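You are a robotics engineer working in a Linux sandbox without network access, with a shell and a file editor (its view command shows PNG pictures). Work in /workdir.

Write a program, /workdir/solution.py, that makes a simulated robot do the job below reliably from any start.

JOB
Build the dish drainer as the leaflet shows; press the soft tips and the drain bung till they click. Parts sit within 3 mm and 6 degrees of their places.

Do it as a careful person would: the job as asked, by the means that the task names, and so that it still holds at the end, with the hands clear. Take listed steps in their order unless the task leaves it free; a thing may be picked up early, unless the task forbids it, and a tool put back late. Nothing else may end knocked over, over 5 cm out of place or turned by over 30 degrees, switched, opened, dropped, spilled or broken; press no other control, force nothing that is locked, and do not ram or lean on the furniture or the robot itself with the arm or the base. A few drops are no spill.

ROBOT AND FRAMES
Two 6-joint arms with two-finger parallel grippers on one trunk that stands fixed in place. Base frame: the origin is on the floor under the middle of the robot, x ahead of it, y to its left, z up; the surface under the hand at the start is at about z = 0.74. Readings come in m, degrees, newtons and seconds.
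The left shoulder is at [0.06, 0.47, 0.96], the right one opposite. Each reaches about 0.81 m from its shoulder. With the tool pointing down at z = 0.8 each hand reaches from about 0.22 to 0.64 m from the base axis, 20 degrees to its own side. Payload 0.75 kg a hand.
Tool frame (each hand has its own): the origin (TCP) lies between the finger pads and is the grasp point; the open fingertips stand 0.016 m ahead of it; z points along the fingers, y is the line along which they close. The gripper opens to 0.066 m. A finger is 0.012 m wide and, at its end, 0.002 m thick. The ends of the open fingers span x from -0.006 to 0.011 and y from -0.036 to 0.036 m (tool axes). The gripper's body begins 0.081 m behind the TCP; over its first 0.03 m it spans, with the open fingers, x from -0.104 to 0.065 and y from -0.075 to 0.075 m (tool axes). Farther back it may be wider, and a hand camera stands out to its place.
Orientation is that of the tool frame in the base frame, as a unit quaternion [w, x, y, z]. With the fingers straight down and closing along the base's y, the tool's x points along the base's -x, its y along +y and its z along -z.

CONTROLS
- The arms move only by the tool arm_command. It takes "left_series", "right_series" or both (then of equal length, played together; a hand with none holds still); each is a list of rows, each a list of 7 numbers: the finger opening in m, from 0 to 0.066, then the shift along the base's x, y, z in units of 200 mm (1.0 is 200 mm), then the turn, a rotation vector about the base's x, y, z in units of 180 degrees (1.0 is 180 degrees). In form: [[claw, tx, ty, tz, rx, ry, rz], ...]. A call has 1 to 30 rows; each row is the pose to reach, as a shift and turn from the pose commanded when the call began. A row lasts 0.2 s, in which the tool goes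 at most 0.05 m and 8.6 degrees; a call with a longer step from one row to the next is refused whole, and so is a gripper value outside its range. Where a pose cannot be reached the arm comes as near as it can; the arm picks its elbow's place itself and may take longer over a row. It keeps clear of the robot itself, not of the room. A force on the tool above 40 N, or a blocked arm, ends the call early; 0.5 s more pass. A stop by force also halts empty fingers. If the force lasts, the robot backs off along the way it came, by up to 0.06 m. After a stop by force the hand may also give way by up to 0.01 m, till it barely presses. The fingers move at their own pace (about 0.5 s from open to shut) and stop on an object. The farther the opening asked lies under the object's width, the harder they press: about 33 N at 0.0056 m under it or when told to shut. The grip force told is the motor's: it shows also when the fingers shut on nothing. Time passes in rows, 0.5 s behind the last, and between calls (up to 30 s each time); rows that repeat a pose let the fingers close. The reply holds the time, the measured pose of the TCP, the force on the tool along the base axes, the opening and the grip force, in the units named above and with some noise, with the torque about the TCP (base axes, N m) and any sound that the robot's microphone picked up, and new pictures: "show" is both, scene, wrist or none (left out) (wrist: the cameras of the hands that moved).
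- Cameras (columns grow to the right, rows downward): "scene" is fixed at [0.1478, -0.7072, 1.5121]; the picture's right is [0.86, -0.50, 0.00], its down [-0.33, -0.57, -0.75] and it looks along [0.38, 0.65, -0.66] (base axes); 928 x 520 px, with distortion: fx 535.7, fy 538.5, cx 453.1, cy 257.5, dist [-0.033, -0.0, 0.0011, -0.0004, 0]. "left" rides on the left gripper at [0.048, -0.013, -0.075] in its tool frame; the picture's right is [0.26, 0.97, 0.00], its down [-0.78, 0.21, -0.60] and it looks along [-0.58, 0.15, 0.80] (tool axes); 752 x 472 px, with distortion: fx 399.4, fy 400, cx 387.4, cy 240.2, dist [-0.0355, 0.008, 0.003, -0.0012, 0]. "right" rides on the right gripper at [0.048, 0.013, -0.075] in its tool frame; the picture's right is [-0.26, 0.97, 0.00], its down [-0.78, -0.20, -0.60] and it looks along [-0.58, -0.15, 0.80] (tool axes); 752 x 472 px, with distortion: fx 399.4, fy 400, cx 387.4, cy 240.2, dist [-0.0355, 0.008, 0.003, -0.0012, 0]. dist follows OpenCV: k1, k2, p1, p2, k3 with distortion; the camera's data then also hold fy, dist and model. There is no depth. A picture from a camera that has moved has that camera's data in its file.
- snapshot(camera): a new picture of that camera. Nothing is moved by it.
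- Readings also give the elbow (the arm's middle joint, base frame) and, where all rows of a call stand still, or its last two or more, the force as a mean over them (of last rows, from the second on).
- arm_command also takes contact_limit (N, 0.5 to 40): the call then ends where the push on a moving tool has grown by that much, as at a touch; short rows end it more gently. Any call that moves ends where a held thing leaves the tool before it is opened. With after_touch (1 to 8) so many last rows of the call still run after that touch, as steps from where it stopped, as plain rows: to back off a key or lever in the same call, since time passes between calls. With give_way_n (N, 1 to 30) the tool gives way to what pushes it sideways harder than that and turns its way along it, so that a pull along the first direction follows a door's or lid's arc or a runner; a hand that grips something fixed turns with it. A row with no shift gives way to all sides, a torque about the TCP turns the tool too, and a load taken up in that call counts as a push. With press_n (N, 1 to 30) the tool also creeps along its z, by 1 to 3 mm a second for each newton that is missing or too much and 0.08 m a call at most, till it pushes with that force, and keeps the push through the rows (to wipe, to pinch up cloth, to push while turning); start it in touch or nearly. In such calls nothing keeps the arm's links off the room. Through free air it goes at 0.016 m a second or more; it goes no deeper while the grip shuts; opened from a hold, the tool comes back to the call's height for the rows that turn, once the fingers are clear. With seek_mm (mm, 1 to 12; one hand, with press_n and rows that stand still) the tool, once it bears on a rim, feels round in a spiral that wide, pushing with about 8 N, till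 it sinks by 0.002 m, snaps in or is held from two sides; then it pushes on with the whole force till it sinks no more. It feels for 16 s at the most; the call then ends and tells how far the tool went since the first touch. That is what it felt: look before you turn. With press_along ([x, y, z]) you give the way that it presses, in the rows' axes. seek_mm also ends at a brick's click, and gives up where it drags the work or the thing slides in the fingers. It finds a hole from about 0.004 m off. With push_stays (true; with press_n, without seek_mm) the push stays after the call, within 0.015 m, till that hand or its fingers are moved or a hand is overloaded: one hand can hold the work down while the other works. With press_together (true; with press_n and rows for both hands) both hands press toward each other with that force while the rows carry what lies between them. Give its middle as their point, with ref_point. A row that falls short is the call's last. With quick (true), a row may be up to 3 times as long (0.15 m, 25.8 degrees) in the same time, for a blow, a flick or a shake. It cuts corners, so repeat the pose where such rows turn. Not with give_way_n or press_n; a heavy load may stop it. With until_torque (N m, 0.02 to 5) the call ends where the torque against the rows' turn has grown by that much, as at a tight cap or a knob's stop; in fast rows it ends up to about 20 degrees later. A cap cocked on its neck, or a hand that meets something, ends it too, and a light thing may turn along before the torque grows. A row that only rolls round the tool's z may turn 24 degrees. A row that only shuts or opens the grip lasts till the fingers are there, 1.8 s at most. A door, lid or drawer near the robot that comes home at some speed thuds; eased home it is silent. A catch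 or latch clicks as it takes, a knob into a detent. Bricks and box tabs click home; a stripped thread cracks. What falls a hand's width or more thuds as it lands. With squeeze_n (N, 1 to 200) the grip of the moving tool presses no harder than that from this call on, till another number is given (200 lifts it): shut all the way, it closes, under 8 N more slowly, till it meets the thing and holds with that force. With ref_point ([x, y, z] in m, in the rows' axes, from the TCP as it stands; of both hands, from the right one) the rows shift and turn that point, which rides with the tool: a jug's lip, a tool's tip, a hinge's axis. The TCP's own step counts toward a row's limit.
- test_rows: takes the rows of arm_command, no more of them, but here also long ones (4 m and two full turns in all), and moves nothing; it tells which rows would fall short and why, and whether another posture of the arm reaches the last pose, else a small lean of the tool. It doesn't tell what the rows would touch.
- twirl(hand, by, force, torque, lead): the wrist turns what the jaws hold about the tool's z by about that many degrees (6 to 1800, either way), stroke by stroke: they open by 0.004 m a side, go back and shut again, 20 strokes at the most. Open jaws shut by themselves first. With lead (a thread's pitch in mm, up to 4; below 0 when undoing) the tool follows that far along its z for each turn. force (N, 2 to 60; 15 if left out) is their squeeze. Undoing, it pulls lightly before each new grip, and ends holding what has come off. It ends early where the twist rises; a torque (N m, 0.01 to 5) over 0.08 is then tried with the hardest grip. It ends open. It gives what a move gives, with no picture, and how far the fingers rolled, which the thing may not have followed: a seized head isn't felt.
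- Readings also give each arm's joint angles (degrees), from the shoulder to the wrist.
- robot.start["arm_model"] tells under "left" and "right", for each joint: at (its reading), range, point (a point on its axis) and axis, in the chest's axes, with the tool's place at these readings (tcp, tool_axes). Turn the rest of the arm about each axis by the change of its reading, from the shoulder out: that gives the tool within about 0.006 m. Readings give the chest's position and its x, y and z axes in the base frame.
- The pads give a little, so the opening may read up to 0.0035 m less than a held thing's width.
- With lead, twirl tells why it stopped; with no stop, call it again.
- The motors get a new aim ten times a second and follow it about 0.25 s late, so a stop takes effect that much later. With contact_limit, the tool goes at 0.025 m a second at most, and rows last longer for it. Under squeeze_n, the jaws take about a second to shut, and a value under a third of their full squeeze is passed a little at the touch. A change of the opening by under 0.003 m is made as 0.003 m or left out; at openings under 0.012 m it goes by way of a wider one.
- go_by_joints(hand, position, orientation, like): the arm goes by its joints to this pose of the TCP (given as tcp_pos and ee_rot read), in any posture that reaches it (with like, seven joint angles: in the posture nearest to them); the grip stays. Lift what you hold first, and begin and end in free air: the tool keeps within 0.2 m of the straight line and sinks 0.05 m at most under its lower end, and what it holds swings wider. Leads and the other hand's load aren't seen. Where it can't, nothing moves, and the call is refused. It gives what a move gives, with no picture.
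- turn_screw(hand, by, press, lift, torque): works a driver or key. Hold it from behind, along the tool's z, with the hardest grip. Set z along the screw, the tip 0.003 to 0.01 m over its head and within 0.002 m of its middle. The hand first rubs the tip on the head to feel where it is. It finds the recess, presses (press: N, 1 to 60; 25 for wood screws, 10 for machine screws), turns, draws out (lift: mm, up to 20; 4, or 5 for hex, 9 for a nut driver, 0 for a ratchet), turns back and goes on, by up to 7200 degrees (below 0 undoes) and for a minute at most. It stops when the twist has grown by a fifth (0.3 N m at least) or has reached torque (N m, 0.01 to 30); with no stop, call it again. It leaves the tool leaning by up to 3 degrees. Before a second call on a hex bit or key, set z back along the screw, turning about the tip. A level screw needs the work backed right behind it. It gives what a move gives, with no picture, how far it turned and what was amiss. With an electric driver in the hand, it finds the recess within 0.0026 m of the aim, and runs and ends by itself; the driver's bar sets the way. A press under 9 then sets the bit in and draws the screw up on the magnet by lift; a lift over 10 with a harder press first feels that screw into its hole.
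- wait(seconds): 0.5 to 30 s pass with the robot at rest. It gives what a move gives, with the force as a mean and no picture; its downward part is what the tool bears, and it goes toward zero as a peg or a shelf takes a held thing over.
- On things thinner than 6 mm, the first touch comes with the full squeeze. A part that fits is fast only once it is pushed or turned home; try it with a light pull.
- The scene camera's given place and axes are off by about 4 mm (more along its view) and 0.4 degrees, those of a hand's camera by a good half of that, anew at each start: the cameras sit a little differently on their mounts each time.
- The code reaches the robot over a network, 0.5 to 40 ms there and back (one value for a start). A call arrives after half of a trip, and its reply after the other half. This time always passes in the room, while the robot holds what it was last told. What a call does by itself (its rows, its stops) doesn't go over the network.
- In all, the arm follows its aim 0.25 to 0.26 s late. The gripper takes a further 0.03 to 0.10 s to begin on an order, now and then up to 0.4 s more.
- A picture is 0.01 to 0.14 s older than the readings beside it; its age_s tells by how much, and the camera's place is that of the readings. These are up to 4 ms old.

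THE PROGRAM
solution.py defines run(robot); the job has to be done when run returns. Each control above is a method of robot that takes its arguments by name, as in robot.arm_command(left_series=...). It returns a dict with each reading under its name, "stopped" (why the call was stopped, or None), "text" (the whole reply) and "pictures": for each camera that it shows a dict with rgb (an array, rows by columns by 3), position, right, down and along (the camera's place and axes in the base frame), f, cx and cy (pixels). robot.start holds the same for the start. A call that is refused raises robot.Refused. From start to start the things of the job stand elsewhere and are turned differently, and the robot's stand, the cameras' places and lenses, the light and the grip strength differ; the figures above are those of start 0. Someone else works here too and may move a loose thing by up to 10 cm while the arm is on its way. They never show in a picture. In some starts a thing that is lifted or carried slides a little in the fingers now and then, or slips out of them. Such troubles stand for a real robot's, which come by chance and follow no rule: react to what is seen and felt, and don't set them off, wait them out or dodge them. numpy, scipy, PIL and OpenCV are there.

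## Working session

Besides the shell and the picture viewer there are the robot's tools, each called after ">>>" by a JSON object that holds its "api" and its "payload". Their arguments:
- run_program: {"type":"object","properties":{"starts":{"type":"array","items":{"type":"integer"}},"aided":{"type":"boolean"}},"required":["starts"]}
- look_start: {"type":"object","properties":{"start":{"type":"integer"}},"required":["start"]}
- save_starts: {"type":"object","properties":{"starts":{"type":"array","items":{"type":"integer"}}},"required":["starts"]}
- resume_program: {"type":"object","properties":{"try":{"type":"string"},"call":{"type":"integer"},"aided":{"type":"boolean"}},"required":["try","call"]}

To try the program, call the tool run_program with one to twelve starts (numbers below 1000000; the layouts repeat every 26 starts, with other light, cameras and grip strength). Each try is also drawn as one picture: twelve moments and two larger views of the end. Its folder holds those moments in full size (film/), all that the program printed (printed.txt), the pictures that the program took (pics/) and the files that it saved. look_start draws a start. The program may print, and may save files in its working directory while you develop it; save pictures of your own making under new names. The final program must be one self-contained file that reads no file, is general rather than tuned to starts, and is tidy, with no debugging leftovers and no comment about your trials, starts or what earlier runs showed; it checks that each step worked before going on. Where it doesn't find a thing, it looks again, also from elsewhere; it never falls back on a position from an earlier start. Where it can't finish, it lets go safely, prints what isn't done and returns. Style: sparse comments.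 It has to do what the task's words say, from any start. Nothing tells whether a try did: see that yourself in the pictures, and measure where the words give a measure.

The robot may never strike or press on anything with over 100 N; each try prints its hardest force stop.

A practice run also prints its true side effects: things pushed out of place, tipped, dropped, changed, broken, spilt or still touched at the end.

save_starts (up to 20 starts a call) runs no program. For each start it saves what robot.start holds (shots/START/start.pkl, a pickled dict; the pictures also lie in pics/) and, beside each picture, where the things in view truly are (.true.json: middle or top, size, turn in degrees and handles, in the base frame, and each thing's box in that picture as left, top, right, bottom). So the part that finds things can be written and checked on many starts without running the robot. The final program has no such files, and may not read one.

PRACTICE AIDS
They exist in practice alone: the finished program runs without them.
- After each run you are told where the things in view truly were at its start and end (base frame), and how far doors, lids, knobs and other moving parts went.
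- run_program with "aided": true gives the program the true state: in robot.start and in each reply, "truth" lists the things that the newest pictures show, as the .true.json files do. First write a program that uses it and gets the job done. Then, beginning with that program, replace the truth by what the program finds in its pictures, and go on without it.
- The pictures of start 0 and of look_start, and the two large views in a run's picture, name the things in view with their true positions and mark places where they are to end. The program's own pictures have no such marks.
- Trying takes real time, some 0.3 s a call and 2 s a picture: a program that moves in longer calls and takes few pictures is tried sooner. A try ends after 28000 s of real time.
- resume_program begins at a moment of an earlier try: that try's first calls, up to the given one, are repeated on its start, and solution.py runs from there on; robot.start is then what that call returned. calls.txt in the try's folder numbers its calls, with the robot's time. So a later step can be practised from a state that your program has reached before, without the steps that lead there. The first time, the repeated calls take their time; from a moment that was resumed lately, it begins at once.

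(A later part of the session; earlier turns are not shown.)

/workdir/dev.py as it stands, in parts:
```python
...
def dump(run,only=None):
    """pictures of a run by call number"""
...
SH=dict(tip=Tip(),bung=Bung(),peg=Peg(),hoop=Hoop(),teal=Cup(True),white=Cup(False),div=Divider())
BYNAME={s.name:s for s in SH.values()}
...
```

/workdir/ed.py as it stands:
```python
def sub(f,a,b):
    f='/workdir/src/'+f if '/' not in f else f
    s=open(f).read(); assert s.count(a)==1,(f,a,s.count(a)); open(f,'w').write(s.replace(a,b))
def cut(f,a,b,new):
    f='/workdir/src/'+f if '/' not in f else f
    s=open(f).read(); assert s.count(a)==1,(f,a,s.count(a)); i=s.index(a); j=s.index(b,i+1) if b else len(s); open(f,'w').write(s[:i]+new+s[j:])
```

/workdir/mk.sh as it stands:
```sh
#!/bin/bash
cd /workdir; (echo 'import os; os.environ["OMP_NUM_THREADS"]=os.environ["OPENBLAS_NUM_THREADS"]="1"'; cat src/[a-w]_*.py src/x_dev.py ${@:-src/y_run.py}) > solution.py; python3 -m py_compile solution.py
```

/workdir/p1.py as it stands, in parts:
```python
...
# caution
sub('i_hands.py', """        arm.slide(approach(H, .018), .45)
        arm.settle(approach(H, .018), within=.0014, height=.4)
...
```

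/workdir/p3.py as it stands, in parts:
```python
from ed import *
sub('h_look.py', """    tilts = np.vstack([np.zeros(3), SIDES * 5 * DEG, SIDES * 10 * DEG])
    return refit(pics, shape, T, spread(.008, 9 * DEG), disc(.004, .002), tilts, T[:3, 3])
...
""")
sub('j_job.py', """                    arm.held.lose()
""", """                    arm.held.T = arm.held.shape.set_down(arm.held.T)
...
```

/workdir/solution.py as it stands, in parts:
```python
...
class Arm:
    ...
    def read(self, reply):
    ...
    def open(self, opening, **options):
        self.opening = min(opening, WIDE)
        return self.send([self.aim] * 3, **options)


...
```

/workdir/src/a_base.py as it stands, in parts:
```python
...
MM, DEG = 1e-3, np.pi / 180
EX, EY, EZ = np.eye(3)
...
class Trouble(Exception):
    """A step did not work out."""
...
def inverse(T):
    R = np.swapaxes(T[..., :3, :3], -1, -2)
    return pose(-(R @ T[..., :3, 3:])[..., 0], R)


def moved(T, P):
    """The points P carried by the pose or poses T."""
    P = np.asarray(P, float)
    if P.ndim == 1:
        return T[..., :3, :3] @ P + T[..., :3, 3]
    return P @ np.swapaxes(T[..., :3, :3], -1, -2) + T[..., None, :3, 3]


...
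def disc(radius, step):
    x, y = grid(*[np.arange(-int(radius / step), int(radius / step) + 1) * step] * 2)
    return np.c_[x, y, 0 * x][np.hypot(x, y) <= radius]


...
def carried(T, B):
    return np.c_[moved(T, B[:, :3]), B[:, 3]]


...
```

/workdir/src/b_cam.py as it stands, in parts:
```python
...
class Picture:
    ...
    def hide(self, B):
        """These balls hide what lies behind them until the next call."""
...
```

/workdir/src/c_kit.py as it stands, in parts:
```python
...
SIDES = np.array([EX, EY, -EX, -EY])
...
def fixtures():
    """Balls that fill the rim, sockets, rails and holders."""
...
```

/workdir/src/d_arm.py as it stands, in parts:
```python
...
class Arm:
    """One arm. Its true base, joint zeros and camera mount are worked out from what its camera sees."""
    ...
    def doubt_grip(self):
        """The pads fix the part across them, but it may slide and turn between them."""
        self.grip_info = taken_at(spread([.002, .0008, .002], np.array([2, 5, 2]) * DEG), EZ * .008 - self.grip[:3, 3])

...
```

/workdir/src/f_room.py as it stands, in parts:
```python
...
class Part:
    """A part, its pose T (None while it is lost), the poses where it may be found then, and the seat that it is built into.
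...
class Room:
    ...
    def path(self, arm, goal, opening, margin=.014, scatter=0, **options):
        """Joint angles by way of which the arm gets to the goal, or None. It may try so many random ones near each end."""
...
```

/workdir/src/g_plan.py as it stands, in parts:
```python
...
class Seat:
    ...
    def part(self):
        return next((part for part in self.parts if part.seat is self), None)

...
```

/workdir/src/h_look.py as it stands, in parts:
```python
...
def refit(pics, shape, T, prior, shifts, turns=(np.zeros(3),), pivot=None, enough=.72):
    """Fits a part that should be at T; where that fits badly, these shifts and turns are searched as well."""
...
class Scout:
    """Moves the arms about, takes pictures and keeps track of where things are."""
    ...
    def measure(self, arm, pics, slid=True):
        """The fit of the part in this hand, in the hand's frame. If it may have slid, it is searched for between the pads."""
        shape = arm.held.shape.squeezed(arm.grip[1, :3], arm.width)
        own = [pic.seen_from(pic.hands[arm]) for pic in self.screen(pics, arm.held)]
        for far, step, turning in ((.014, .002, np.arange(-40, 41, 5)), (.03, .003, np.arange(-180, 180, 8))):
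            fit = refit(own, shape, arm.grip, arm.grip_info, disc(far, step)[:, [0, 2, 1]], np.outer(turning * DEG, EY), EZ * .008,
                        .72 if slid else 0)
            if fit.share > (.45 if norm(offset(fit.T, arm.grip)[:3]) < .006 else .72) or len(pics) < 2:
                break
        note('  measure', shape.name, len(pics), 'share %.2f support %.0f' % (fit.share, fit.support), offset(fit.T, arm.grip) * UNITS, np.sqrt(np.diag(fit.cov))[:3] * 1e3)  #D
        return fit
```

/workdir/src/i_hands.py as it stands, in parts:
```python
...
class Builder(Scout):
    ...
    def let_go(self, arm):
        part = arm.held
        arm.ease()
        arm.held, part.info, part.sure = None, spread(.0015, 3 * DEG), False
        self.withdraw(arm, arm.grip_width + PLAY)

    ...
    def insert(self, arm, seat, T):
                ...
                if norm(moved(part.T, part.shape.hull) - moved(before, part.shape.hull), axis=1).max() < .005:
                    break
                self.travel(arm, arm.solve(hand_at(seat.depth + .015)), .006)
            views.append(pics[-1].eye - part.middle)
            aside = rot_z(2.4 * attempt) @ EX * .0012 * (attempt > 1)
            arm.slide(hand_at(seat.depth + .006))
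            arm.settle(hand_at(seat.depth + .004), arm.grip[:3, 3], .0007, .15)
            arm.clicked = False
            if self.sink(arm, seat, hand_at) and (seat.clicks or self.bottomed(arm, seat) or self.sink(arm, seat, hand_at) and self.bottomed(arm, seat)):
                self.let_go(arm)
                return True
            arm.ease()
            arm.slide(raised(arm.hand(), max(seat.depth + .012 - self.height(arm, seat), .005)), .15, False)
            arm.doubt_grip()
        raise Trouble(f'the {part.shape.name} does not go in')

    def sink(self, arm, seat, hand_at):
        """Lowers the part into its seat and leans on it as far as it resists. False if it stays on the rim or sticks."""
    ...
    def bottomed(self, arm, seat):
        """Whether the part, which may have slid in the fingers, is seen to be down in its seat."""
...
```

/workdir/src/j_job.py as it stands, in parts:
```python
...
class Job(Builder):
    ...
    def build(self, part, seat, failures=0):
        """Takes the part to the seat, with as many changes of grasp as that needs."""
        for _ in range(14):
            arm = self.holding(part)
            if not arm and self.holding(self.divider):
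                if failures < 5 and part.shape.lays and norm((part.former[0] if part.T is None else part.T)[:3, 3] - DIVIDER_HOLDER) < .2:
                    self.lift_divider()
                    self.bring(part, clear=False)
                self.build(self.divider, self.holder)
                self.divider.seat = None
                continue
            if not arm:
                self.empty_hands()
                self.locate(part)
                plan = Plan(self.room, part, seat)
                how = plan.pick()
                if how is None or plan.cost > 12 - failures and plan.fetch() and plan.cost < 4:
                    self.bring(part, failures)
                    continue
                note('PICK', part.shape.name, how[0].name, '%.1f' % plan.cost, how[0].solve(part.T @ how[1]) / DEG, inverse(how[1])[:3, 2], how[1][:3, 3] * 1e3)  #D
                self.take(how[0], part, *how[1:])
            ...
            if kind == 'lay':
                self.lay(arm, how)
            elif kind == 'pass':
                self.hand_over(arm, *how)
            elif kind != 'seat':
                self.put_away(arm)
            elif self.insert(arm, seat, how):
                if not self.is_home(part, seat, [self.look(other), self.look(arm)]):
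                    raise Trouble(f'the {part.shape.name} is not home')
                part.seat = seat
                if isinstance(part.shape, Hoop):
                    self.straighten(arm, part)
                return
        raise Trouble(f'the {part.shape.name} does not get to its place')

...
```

View /workdir/v/a.png

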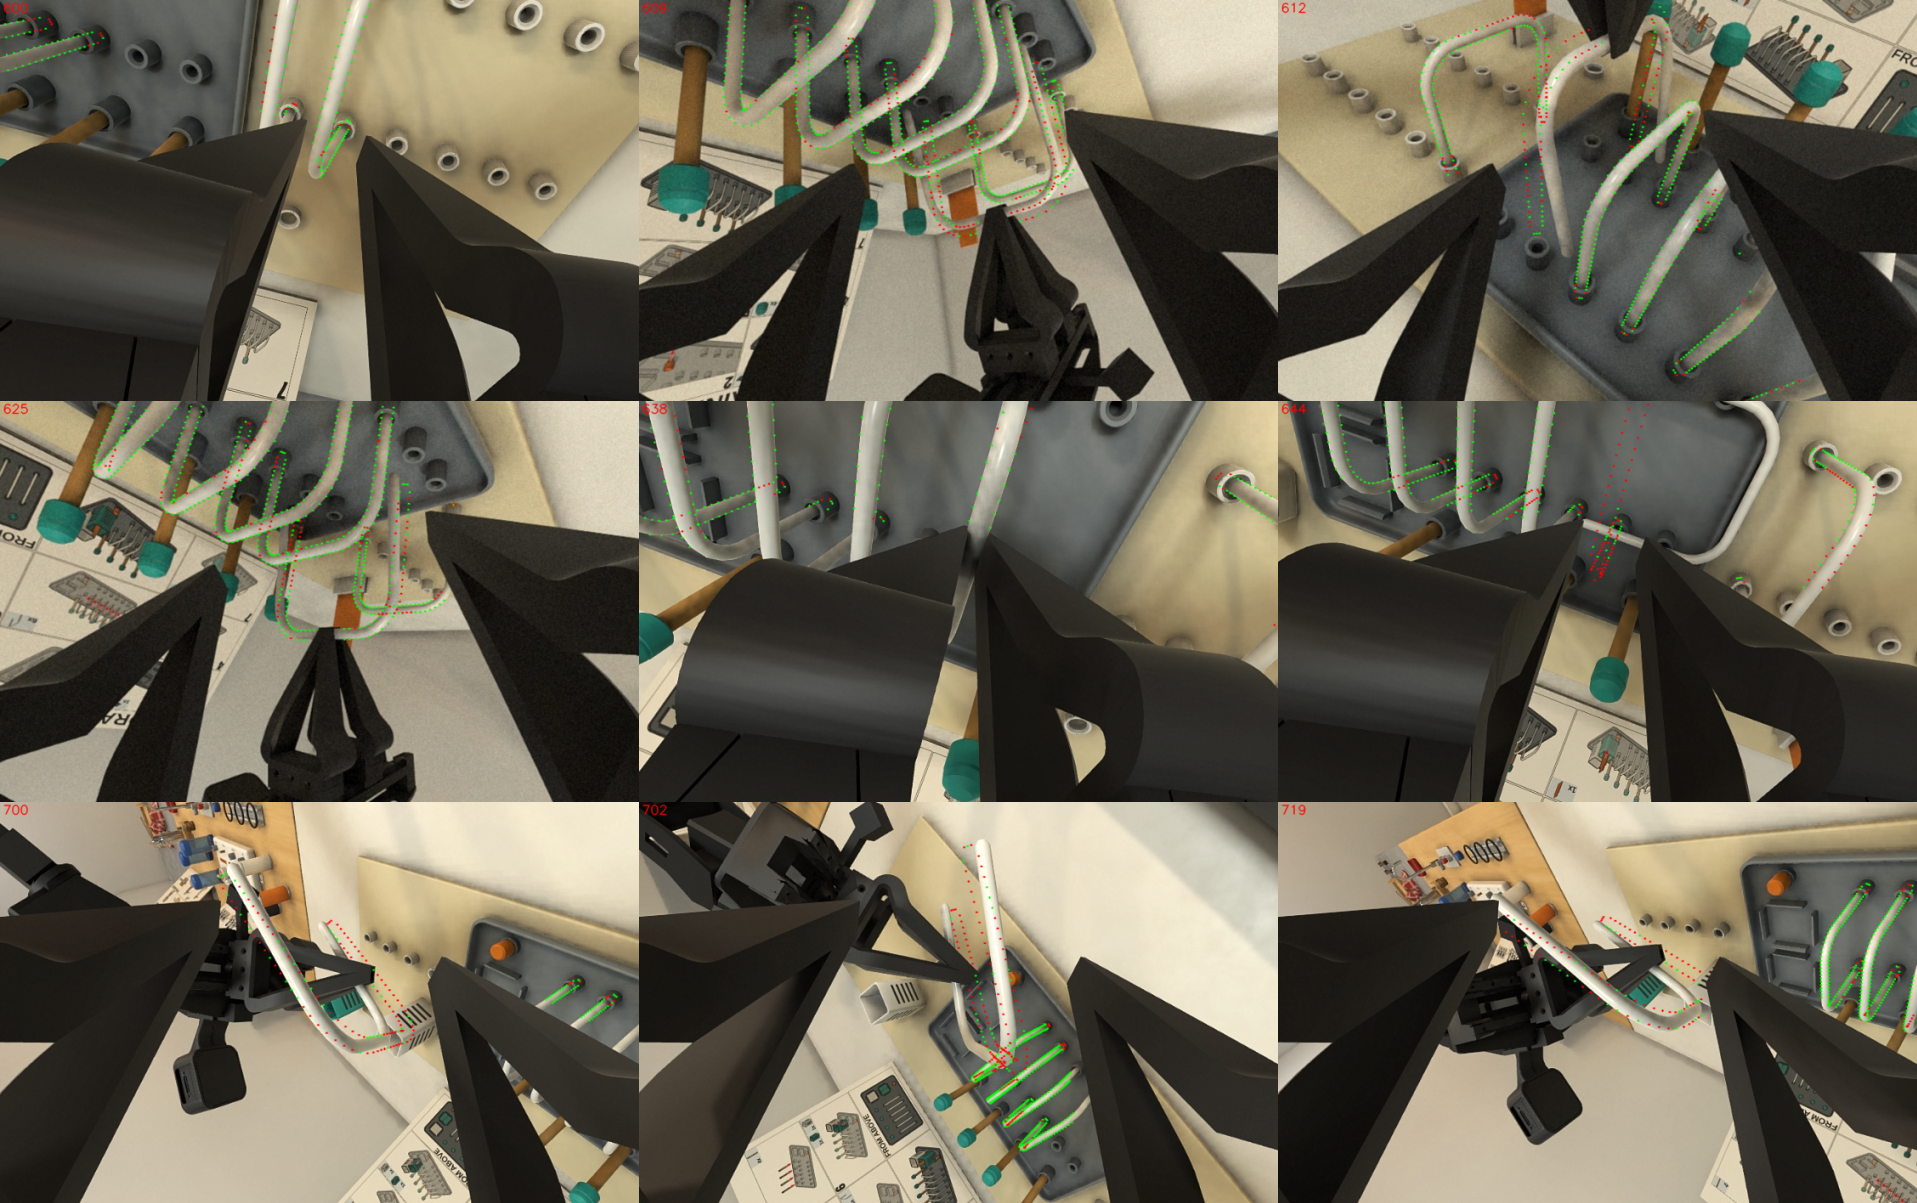

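```bash
cd /workdir; sed -n 1,238p src/e_shape.py; grep -n "^def search(" -A24 src/b_cam.py; grep -h "measure hoop" runs/02[37]_start2[012][0-79]/log.txt | awk '{print $5, $7}' | sort | awk '{k=$1" "substr($2,1,3); c[k]++} END{for(k in c) print k,c[k]}' | sort | tr '\n' ';'
```

```text
# ---------------------------------------------------------------- shapes of the parts
# Each part's frame has its origin in the middle of the end that goes down and its z pointing up as built.

PLAY = .012
RIBBED = .022


def leaning(degrees):
    """Direction in the xz plane that leans so far from straight down."""
    return np.array([np.sin(degrees * DEG), 0, -np.cos(degrees * DEG)])


class Shape:
    """Edges, solid, resting poses and grasps of one kind of part; spins are the turns that leave it the same.
    It may be set down in its first few rests (lays) to change the grasp, or else be passed from hand to hand.
    A makeshift grasp closes on one of the pinches, nearly along one of the flats if it has any, and else comes from above.
    A find is credible if that share of its edges is seen."""
    lays, tint, core, flats, credible = 0, None, .004, (), .45

    @property
    def approach(self):
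        return backed if len(self.flats) else raised

    def __init__(self, middle, solid, hull, spins, rests):
        self.middle, self.solid, self.hull = np.array(middle) * MM, solid, hull
        self.spins = pose(R=rot_z(np.arange(spins) * 2 * np.pi / spins))
        self.rests = [pose(R=R) @ pose(-self.middle) for R in rests]
        self.size = norm(hull - self.middle, axis=1).max()
        self.grasps, self.widths, self.costs = np.zeros((0, 4, 4)), np.zeros(0), np.zeros(0)

    def fits(self, grasps, opening, margin):
        """Whether the open gripper is clear of the part in all these poses."""
        P = moved(inverse(grasps), self.solid[:, :3])
        return (gap(gripper(round(opening, 3))[0], P) - self.solid[:, 3]).min() > margin

    def add_grasp(self, point, pointing, closing, depth, width, cost=0.):
        """The point (mm) is to lie between the pads, depth mm ahead of the hand's origin."""
        for R in axes(pointing, np.outer([1, -1], closing)):
            T = pose((point - R @ [3, 0, depth]) * MM, R)
            if self.fits(backed(T, np.array([0, .02, .04])), min(width * MM + PLAY, WIDE), .003):
                self.grasps = np.concatenate([self.grasps, [T]])
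                self.widths, self.costs = np.r_[self.widths, width * MM], np.r_[self.costs, cost]

    def squeezed(self, closing, width):
        """The shape that the part has between fingers that close along this direction to this width."""
        return self

    def yaws(self, rest, step):
        """The resting pose turned about the vertical, without turns that look alike."""
        period = 2 * np.pi / len(self.spins) if abs(rest[2, 2]) > .99 else 2 * np.pi
        return pose(R=rot_z(np.arange(0, period - 1e-6, period if period < .3 else step))) @ rest

    def set_down(self, T):
        """The poses T, raised or lowered till they touch the ground."""
        hull = moved(T, self.hull)
        return raised(T, (ground(hull) - hull[..., 2]).max(-1))


class Turned(Shape):
    """A part that is round about z. Its outline (radius, height in mm) runs from the bottom's middle to the top's."""

    def __init__(self, outline, layer, solid, rests):
        self.outline, self.layer = np.array(outline, float) * MM, layer
        hull = np.vstack([rings(EZ * z, r, 0, 0, n=10)[:, :3] for r, z in self.outline[1:-1]])
        super().__init__((0, 0, outline[-1][1] / 2), solid, hull, 24, [rot_y(a * DEG) for a in rests])

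    def add_stubby_grasps(self, high, low):
        """Across the body, from either end or from the side."""
        for lean in (0, 20, 35, 45, 55, 65, 78, 90, 102, 115, 125, 135, 160, 180):
            for depth, cost in ((10.5, 0), (13.5, .5)):
                self.add_grasp((0, 0, high if lean < 70 else low if lean > 110 else (high + low) / 2), leaning(lean), EY, depth, 18, cost)

    def contains(self, P):
        r, z = self.outline.T
        return np.hypot(P[..., 0], P[..., 1]) < np.interp(P[..., 2], z + np.arange(len(z)) * 1e-9, r, 0, 0) - .0004

    def edges(self, eye):
        r, z = self.outline.T
        N = unit(np.c_[np.diff(z), -np.diff(r)])
        far, side = np.hypot(eye[0], eye[1]), np.arctan2(eye[1], eye[0])
        need = N[:, 0] * r[:-1] - N[:, 1] * (eye[2] - z[:-1])
        out = []
        for i in np.nonzero(np.abs(need) < N[:, 0] * far)[0]:
            for a in side + np.arccos(need[i] / (N[i, 0] * far)) * np.array([1, -1]):
                o = np.array([np.cos(a), np.sin(a), 0])
                out.append(line(o * r[i] + EZ * z[i], o * r[i + 1] + EZ * z[i + 1], o * N[i, 0] + EZ * N[i, 1], self.layer, -1, step=.002))
        for i in range(1, len(N)):
            if N[i - 1, 0] * N[i, 1] > N[i - 1, 1] * N[i, 0]:
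                E = rings(EZ * z[i], r[i], self.layer, -1, n=28)
                ahead = E[:, 6:9] @ eye
                E[:, 6:9] = unit(E[:, 6:9] * (N[i - 1, 0] + N[i, 0]) + EZ * (N[i - 1, 1] + N[i, 1]))
                out.append(E[(N[i - 1, 0] * ahead > need[i - 1]) != (N[i, 0] * ahead > need[i])])
        E = np.vstack(out)
        sight = E[:, None, :3] + unit(eye - E[:, :3])[:, None] * np.arange(-.024, .0241, .002)[:, None]
        return E[~self.contains(sight).any(1)]


class Tip(Turned):
    name, lays, tint, core = 'tip', 2, (TEAL, .4), .006

    def __init__(self):
        super().__init__([(0, 0), (7.6, 0), (9, 1.4), (9, 16.4), (5, 20), (0, 20)], TEAL, balls([(0, 0, .007), (0, 0, .012)], .0097), (0, 90, 139, 180))
        self.add_stubby_grasps(11.5, 7.5)
        self.pinches = np.outer([.009, .005, .013], EZ)

    def edges(self, eye):
        if unit(eye)[2] > -.2:
            return super().edges(eye)
        bore, mouth = rings(EZ * .0012, .0049, GREY, 1, 1.2, 20), rings((0, 0, 0), .0062, GREY, 1, 1.2, 20)
        sight = eye - bore[:, :3]
        shown = norm((bore[:, :3] - sight * .0012 / sight[:, 2:])[:, :2], axis=1) < .0062
        return np.vstack([super().edges(eye), bore[shown], mouth[~shown]])

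    def squeezed(self, closing, width):
        twin, S = copy.copy(self), np.eye(3) + np.clip(width / .0175 - 1, -.3, 0) * np.outer(closing, closing)
        twin.edges = lambda eye: placed(self.edges(np.linalg.solve(S, eye)), pose(R=S))
        return twin


class Bung(Turned):
    name, lays, tint, core = 'bung', 1, (ORANGE, .55), .006

    def __init__(self):
        super().__init__([(0, 0), (4.8, 0), (5.8, 1.2), (5.8, 5.5), (8.9, 8), (8.9, 24.3), (7.4, 25.9), (0, 25.9)], ORANGE,
                         np.array([(0, 0, .005, .0063), (0, 0, .014, .0097), (0, 0, .019, .0097)]), (90, 180))
        self.add_stubby_grasps(19.5, 15)
        self.pinches = np.outer([.015, .011, .021, .005], EZ)


class Peg(Turned):
    name, tint, core, BAND = 'peg', (ORANGE, .3), .004, (.088, .096)

    def __init__(self):
        super().__init__([(0, 0), (4, 0), (5, 1), (5, 99), (4, 100), (0, 100)], ORANGE, chain([(0, 0, .004), (0, 0, .096)], .0054, .005), (90,))
        for lean in (20, 35, 45, 55, 65, 80, 90, 105, 120):
            for height, cost in ((86, 0), (68, .05), (50, .2), (36, .4)):
                self.add_grasp((0, 0, height), leaning(lean), EY, 7, 10, cost)
                if 75 < lean < 110:
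                    self.add_grasp((0, 0, height), leaning(lean), EY, 13.5, 10, cost + 1)
        self.pinches, self.flats = np.outer([.05, .038, .062, .025, .075, .012, .088], EZ), self.spins[:, :3, 0]

    def edges(self, eye):
        E = super().edges(eye)
        E[(E[:, 2] > self.BAND[0]) & (E[:, 2] < self.BAND[1]), 9] = TEAL
        out = [E]
        for z, sign in zip(self.BAND, (1, -1)):
            E = rings(EZ * z, .005, TEAL, sign, 2, 28)
            out.append(E[facing(E, eye) > .35])
            out[-1][:, 6:9] = EZ
        return np.vstack(out)


class Hoop(Shape):
    name, credible, WIRE, HALF, TOP, BEND = 'hoop', .65, .003, .045, .0886, .022

    def __init__(self):
        a = np.linspace(0, np.pi / 2, 9)
        half = np.vstack([(self.HALF, 0, 0), np.c_[self.HALF + self.BEND * (np.cos(a) - 1), 0 * a, self.TOP + self.BEND * (np.sin(a) - 1)]])
        solid = chain(np.vstack([half, half[::-1] * [-1, 1, 1]]), self.WIRE, .004)
        self.path, self.ways = solid[:, :3], unit(np.gradient(solid[:, :3], axis=0))
        hull = np.vstack([self.path[np.r_[:len(solid):6, -1]] + self.WIRE * d for d in (EY, -EY)])
        super().__init__((0, 0, 52), solid, hull, 2, [rot_x(np.pi / 2)])
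        for lean, bearing in zip(*grid((0, 15, 30, 40, 50, 60, 75, 90), range(-90, 91, 15))):
            pointing = rot_z(bearing * DEG) @ leaning(lean)
            if abs(pointing[0]) < .8 and (lean or not bearing):
                closing = unit(np.cross(pointing, EX))
                self.add_grasp((0, 0, self.TOP / MM), pointing, closing, 8, 6, closing[2] ** 2 + pointing[0] ** 2)
        for side, lean in zip(*grid((1, -1), (-45, -25, 0, 25, 45))):
            self.add_grasp((0, 0, self.TOP / MM), rot_z(lean * DEG) @ EY * side, EZ, 14.5 if lean == 0 else 17, 6, 2.5)
            self.add_grasp((self.HALF / MM * side, 0, 45), rot_x(lean * DEG) @ EY * side, EX, 14.5 if lean == 0 else 17, 6, 2.5)
        self.pinches, self.flats = self.path[3:-3:3], np.vstack([SIDES, EZ, -EZ])

    def edges(self, eye):
        ends = [line(c - d * .002, c + d * .002, -EZ, ANY, 0, 2, .001) for c in self.path[[0, -1]] for d in [unit(np.cross(eye - c, EZ))]]
        for E in ends:
            sight = eye - E[0, :3]
            E[:, :3] += unit(sight * [1, 1, 0]) * np.sign(sight[2]) * .002
        return np.vstack([rod(self.path[1:-1], self.ways[1:-1], self.WIRE, eye, ANY, 0, 1., .004)] + ends)


class Cup(Shape):
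    """The teal cup has ribs on the walls at +x and -x, which take the divider."""
    lays, core, HALF, HEIGHT, CORNER, WALL, SLOTS = 2, .02, .026, .085, .006, .0025, np.arange(2, 7) * .01

    def __init__(self, ribbed):
        self.ribbed, self.layer = ribbed, (TEAL, -1) if ribbed else (ANY, 0)
        self.name, self.tint = ('teal cup', (TEAL, .4)) if ribbed else ('white cup', (BUSY, .15))
        self.rim, self.out = rounded(np.full(2, self.HALF), self.CORNER, 0, .005)
        solid = [balls(self.rim - self.out * .0015 + EZ * (self.HEIGHT - .0015), .002), balls((self.rim - self.out * .003)[::2] + EZ * .003, .004),
                 balls(np.c_[tuple(grid((-.017, 0, .017), (-.017, 0, .017), np.linspace(.01, .068, 5)))], .0095)]
        solid += [chain([c + EZ * .005, c + EZ * .08], .0045, .007) for c in corners((-.0213, -.0213, 0), (.0213, .0213, 0))[::2]]
        hull = np.c_[tuple(grid(np.linspace(-.026, .026, 4), np.linspace(-.026, .026, 4), (0, self.HEIGHT)))]
        super().__init__((0, 0, 42.5), np.vstack(solid), hull, 2 if ribbed else 4, [np.eye(3), rot_y(np.pi / 2), rot_y(np.pi)])
        for closing in (EY, EX)[:1 + ribbed]:
            for lean in (0, 20, 35, 45, 55, 65, 80, 90, 110, 130, 160, 180):
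                for height, cost in ((72, 0), (58, .2)) if lean < 100 else ((20, 0), (40, .2)):
                    self.add_grasp((0, 0, height), axes(EZ, closing) @ leaning(lean), closing, 6, 52, cost)
        self.pinches, self.flats = np.vstack([SIDES * .012 + EZ * z for z in (.05, .074, .022)]), SIDES

    def edges(self, eye):
        along, out = np.cross(EZ, self.out), []
        seen = ((eye - self.rim) * self.out).sum(1) > 0
        for z, up in ((.0005, -1), (self.HEIGHT, 1)):
            E = edges(self.rim + EZ * z, along, unit(self.out + EZ * up), *self.layer, .55 + .15 * up, .004)
            out.append(E[seen != ((eye[2] - z) * up > 0)])
        for c in corners(np.r_[[self.CORNER - self.HALF] * 2, 0], np.r_[[self.HALF - self.CORNER] * 2, 0])[::2]:
            E = rod(c + np.outer(np.linspace(.004, .081, 16), EZ), EZ, self.CORNER, eye, *self.layer, .7, .005)
            out.append(E[(E[:, 6:8] * c[:2] >= 0).all(1)])
        if unit(eye - EZ * self.HEIGHT)[2] > .2:
            out.append(edges(self.rim - self.out * self.WALL + EZ * self.HEIGHT, along, self.out, GREY, 1, .7, .004)[seen])
        u, z, s = grid(np.linspace(-.013, .013, 6), self.SLOTS, (-1, 1))
        ends, level = grid((-1, 1), self.SLOTS)
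        layer = TEAL if self.ribbed else GREY
        for o in SIDES:
            if unit(eye - o * self.HALF - EZ * .04) @ o > .25:
                t = np.cross(EZ, o)
                out.append(edges(o * self.HALF + np.outer(u, t) + np.outer(z + s * .002, EZ), t, np.outer(s, EZ), layer, 1, 1, .005))
                out.append(edges(o * self.HALF + np.outer(ends * .0165, t) + np.outer(level, EZ), EZ, np.outer(ends, t), layer, 1, 1, .003))
        return np.vstack(out)

    def ribs(self, pics, T):
        """Above 0 where the walls at x look more ribbed than those at y; 0 where that cannot be seen."""
        u, z = grid(np.linspace(-.009, .009, 25), np.linspace(.068, .08, 7))
        rough = [[], []]
        for pic in pics:
            for k, o in enumerate(SIDES):
                P = o * .021 + np.outer(u, np.cross(EZ, o)) + np.outer(z, EZ)
                sight = moved(inverse(T), pic.eye) - P
                at_rim = P + sight * ((self.HEIGHT - z) / np.maximum(sight[:, 2], 1e-6))[:, None]
                if (np.abs(at_rim[:, :2]) < .0235).all() and unit(sight[0]) @ o < -.15 and pic.shows(moved(T, P)).all():
                    profile = pic.sample(pic.layer(GREY), pic.project(moved(T, P))).reshape(25, 7).mean(1)
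                    rough[k % 2].append(np.std(profile - np.polyval(np.polyfit(u[::7], profile, 2), u[::7])))
        note('  ribs', rough)  #D
        return np.log(np.mean(rough[0] or RIBBED) / np.mean(rough[1] or RIBBED))


2 0.7 5;2 0.8 89;2 0.9 143;2 1.0 5;3 0.7 6;3 0.8 47;3 0.9 50;4 0.7 1;4 0.8 14;4 0.9 8;
```

```bash
cd /workdir; cat > t.py <<'E'
from ed import *
sub('e_shape.py','''    def yaws(self, rest, step):
''','''    def rolls(self, pinch):
        """Turns by which the part may roll along the pads when it is pinched at this point."""
        return np.zeros((1, 3))

    def yaws(self, rest, step):
''')
sub('e_shape.py','''        self.pinches, self.flats = self.path[3:-3:3], np.vstack([SIDES, EZ, -EZ])

''','''        self.pinches, self.flats = self.path[3:-3:3], np.vstack([SIDES, EZ, -EZ])

    def rolls(self, pinch):
        return np.outer(np.arange(-32, 33, 4) * DEG, self.ways[norm(self.path - pinch, axis=1).argmin()])

''')
cut('h_look.py','        for far, step, turning in ((.014','            if fit.share > (.45 if','''        pinch = EZ * .008
        near = np.outer(np.arange(-40, 41, 5) * DEG, EY)[:, None] + shape.rolls(moved(inverse(arm.grip), pinch)) @ arm.grip[:3, :3].T
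        for shifts, turns in ((disc(.014, .002), near.reshape(-1, 3)), (disc(.03, .003), np.outer(np.arange(-180, 180, 8) * DEG, EY))):
            fit = refit(own, shape, arm.grip, arm.grip_info, shifts[:, [0, 2, 1]], turns, pinch, .72 if slid else 0)
''')
sub('i_hands.py','''or self.sink(arm, seat, hand_at) and self.bottomed(arm, seat)):
                self.let_go(arm)
''','''or self.sink(arm, seat, hand_at) and self.bottomed(arm, seat)):
                part.seat = seat
                self.let_go(arm)
''')
sub('j_job.py','''                    raise Trouble(f'the {part.shape.name} is not home')
                part.seat = seat
''','''                    part.seat = None
                    raise Trouble(f'the {part.shape.name} is not home')
''')
sub('j_job.py','''                self.build(self.divider, self.holder)
                self.divider.seat = None
''','''                try:
                    self.build(self.divider, self.holder)
                finally:
                    self.divider.seat = None
''')
E
python t.py; grep -n "^def search" -A26 src/*.py | tail -30; cat > t.py <<'E'
from dev import *
import types
def note(*w): print(*w)
D=dump('027_start228')
print(sorted(k for k in D if 600<k<760))
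for ns,name in (((607,609),'left'),((616,618),'left'),((637,638),'left'),((698,700),'right'),((717,719),'right'),((685,687),'left')):
    ps=[D[n] for n in ns if n in D]; p=ps[0]
    T=p.parts[p.held[name]][1]
    class A: pass
    arm=A(); arm.held=Part(SH['hoop'],T); arm.grip=inverse(p.hands[name])@T; arm.width=.0045; Arm.doubt_grip(arm)
    for q in ps:
        q.hands[arm]=q.hands[name]
        q.hide(np.vstack([fixtures()]+[carried(t,BYNAME[nm].solid) for i,(nm,t) in enumerate(q.parts) if t is not None and i!=p.held[name]]))
    me=types.SimpleNamespace(screen=lambda pics,*w:pics)
    import dev; dev.note=note
    t=time.time(); Scout.measure(me,arm,ps); print(ns,len(ps),'%.1f s'%(time.time()-t))
E
python t.py
```

```text
src/b_cam.py-272-        scores[:, np.hypot(du - du[k], dv - dv[k]) < 3 * step] = 0
src/b_cam.py-273-    return out
--
src/e_shape.py:292:def search(pics, shape, poses, shifts, keep, resting=True, count=70):
src/e_shape.py-293-    """The best of these poses, each tried with all the shifts (and set down on the ground if resting)."""
src/e_shape.py-294-    found = []
src/e_shape.py-295-    for T in poses:
src/e_shape.py-296-        D = shifts.copy()
src/e_shape.py-297-        if resting:
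src/e_shape.py-298-            hull = moved(T, shape.hull)
src/e_shape.py-299-            hull = hull[np.argsort(hull[:, 2])[:12], None] + D
src/e_shape.py-300-            D[:, 2] += (ground(hull) - hull[..., 2]).max(0)
src/e_shape.py-301-        score, mean = np.zeros(len(D)), D.mean(0)
src/e_shape.py-302-        for pic in pics:
src/e_shape.py-303-            at = pose(mean) @ T
src/e_shape.py-304-            E = placed(shape.edges(moved(inverse(at), pic.eye)), at)
src/e_shape.py-305-            _, n, w = in_picture(pic, E)
src/e_shape.py-306-            pick = thinned(w, count)
src/e_shape.py-307-            if len(pick) < 4:
src/e_shape.py-308-                continue
src/e_shape.py-309-            E, n = E[pick], n[pick].astype(np.float32)
src/e_shape.py-310-            X = (pic.local(E[:, :3])[:, None] + (D - mean) @ pic.T[:3, :3]).astype(np.float32)
src/e_shape.py-311-            uv = pic.lens(X)
src/e_shape.py-312-            seen = pic.open_at(uv, X[..., 2])
src/e_shape.py-313-            for kind in np.unique(E[:, 9]):
src/e_shape.py-314-                own = E[:, 9] == kind
src/e_shape.py-315-                dot = (pic.sample(slopes(pic, int(kind)), uv[own]) * n[own, None]).sum(2)
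src/e_shape.py-316-                dot = np.maximum(np.where(E[own, 10:11] == 0, np.abs(dot), dot * E[own, 10:11]), 0)
src/e_shape.py-317-                score += ((dot * dot * dot - np.where(E[own, 10:11] == 0, .25, .15)) * seen[own]).sum(0) * w.sum() / len(pick)
src/e_shape.py-318-        for _ in range(2):
[608, 609, 610, 612, 617, 618, 619, 620, 622, 623, 625, 637, 638, 643, 644, 647, 648, 651, 652, 654, 655, 656, 657, 659, 675, 676, 678, 686, 687, 689, 698, 700, 701, 702, 709, 710, 711, 712, 718, 719, 731, 732, 733, 734, 736, 737, 738, 739, 741, 742, 743, 744, 746, 755, 757, 758]
  measure hoop 1 share 0.77 support 77 [  4.27 -25.58   6.22  16.95   3.87  -0.75] [0.4  0.77 0.18]
(607, 609) 1 0.7 s
  measure hoop 1 share 0.75 support 82 [-2.02  0.49  0.91 -0.16 -0.42  0.95] [0.32 0.65 0.26]
(616, 618) 1 0.0 s
  measure hoop 2 share 0.98 support 116 [ -0.29 -14.04   2.18   9.23   0.16   0.01] [0.31 0.4  0.13]
(637, 638) 2 1.1 s
  measure hoop 2 share 0.63 support 93 [ 1.95 -1.75 -3.52  5.06 -5.21 -5.67] [0.1  0.15 0.14]
(698, 700) 2 0.9 s
  measure hoop 1 share 0.92 support 92 [ 3.17 -0.98 -2.45  5.95 -5.97 -4.41] [0.15 0.46 0.24]
(717, 719) 1 0.4 s
  measure hoop 1 share 0.91 support 84 [-3.31  0.24  4.12  3.96  0.12  2.48] [0.61 0.23 0.22]
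(685, 687) 1 0.4 s
```

```bash
cd /workdir; ./mk.sh; python -c "import ast;ast.parse(open('solution.py').read())"; python -m pyflakes solution.py 2>/dev/null | head
```

```text
(no output)
```

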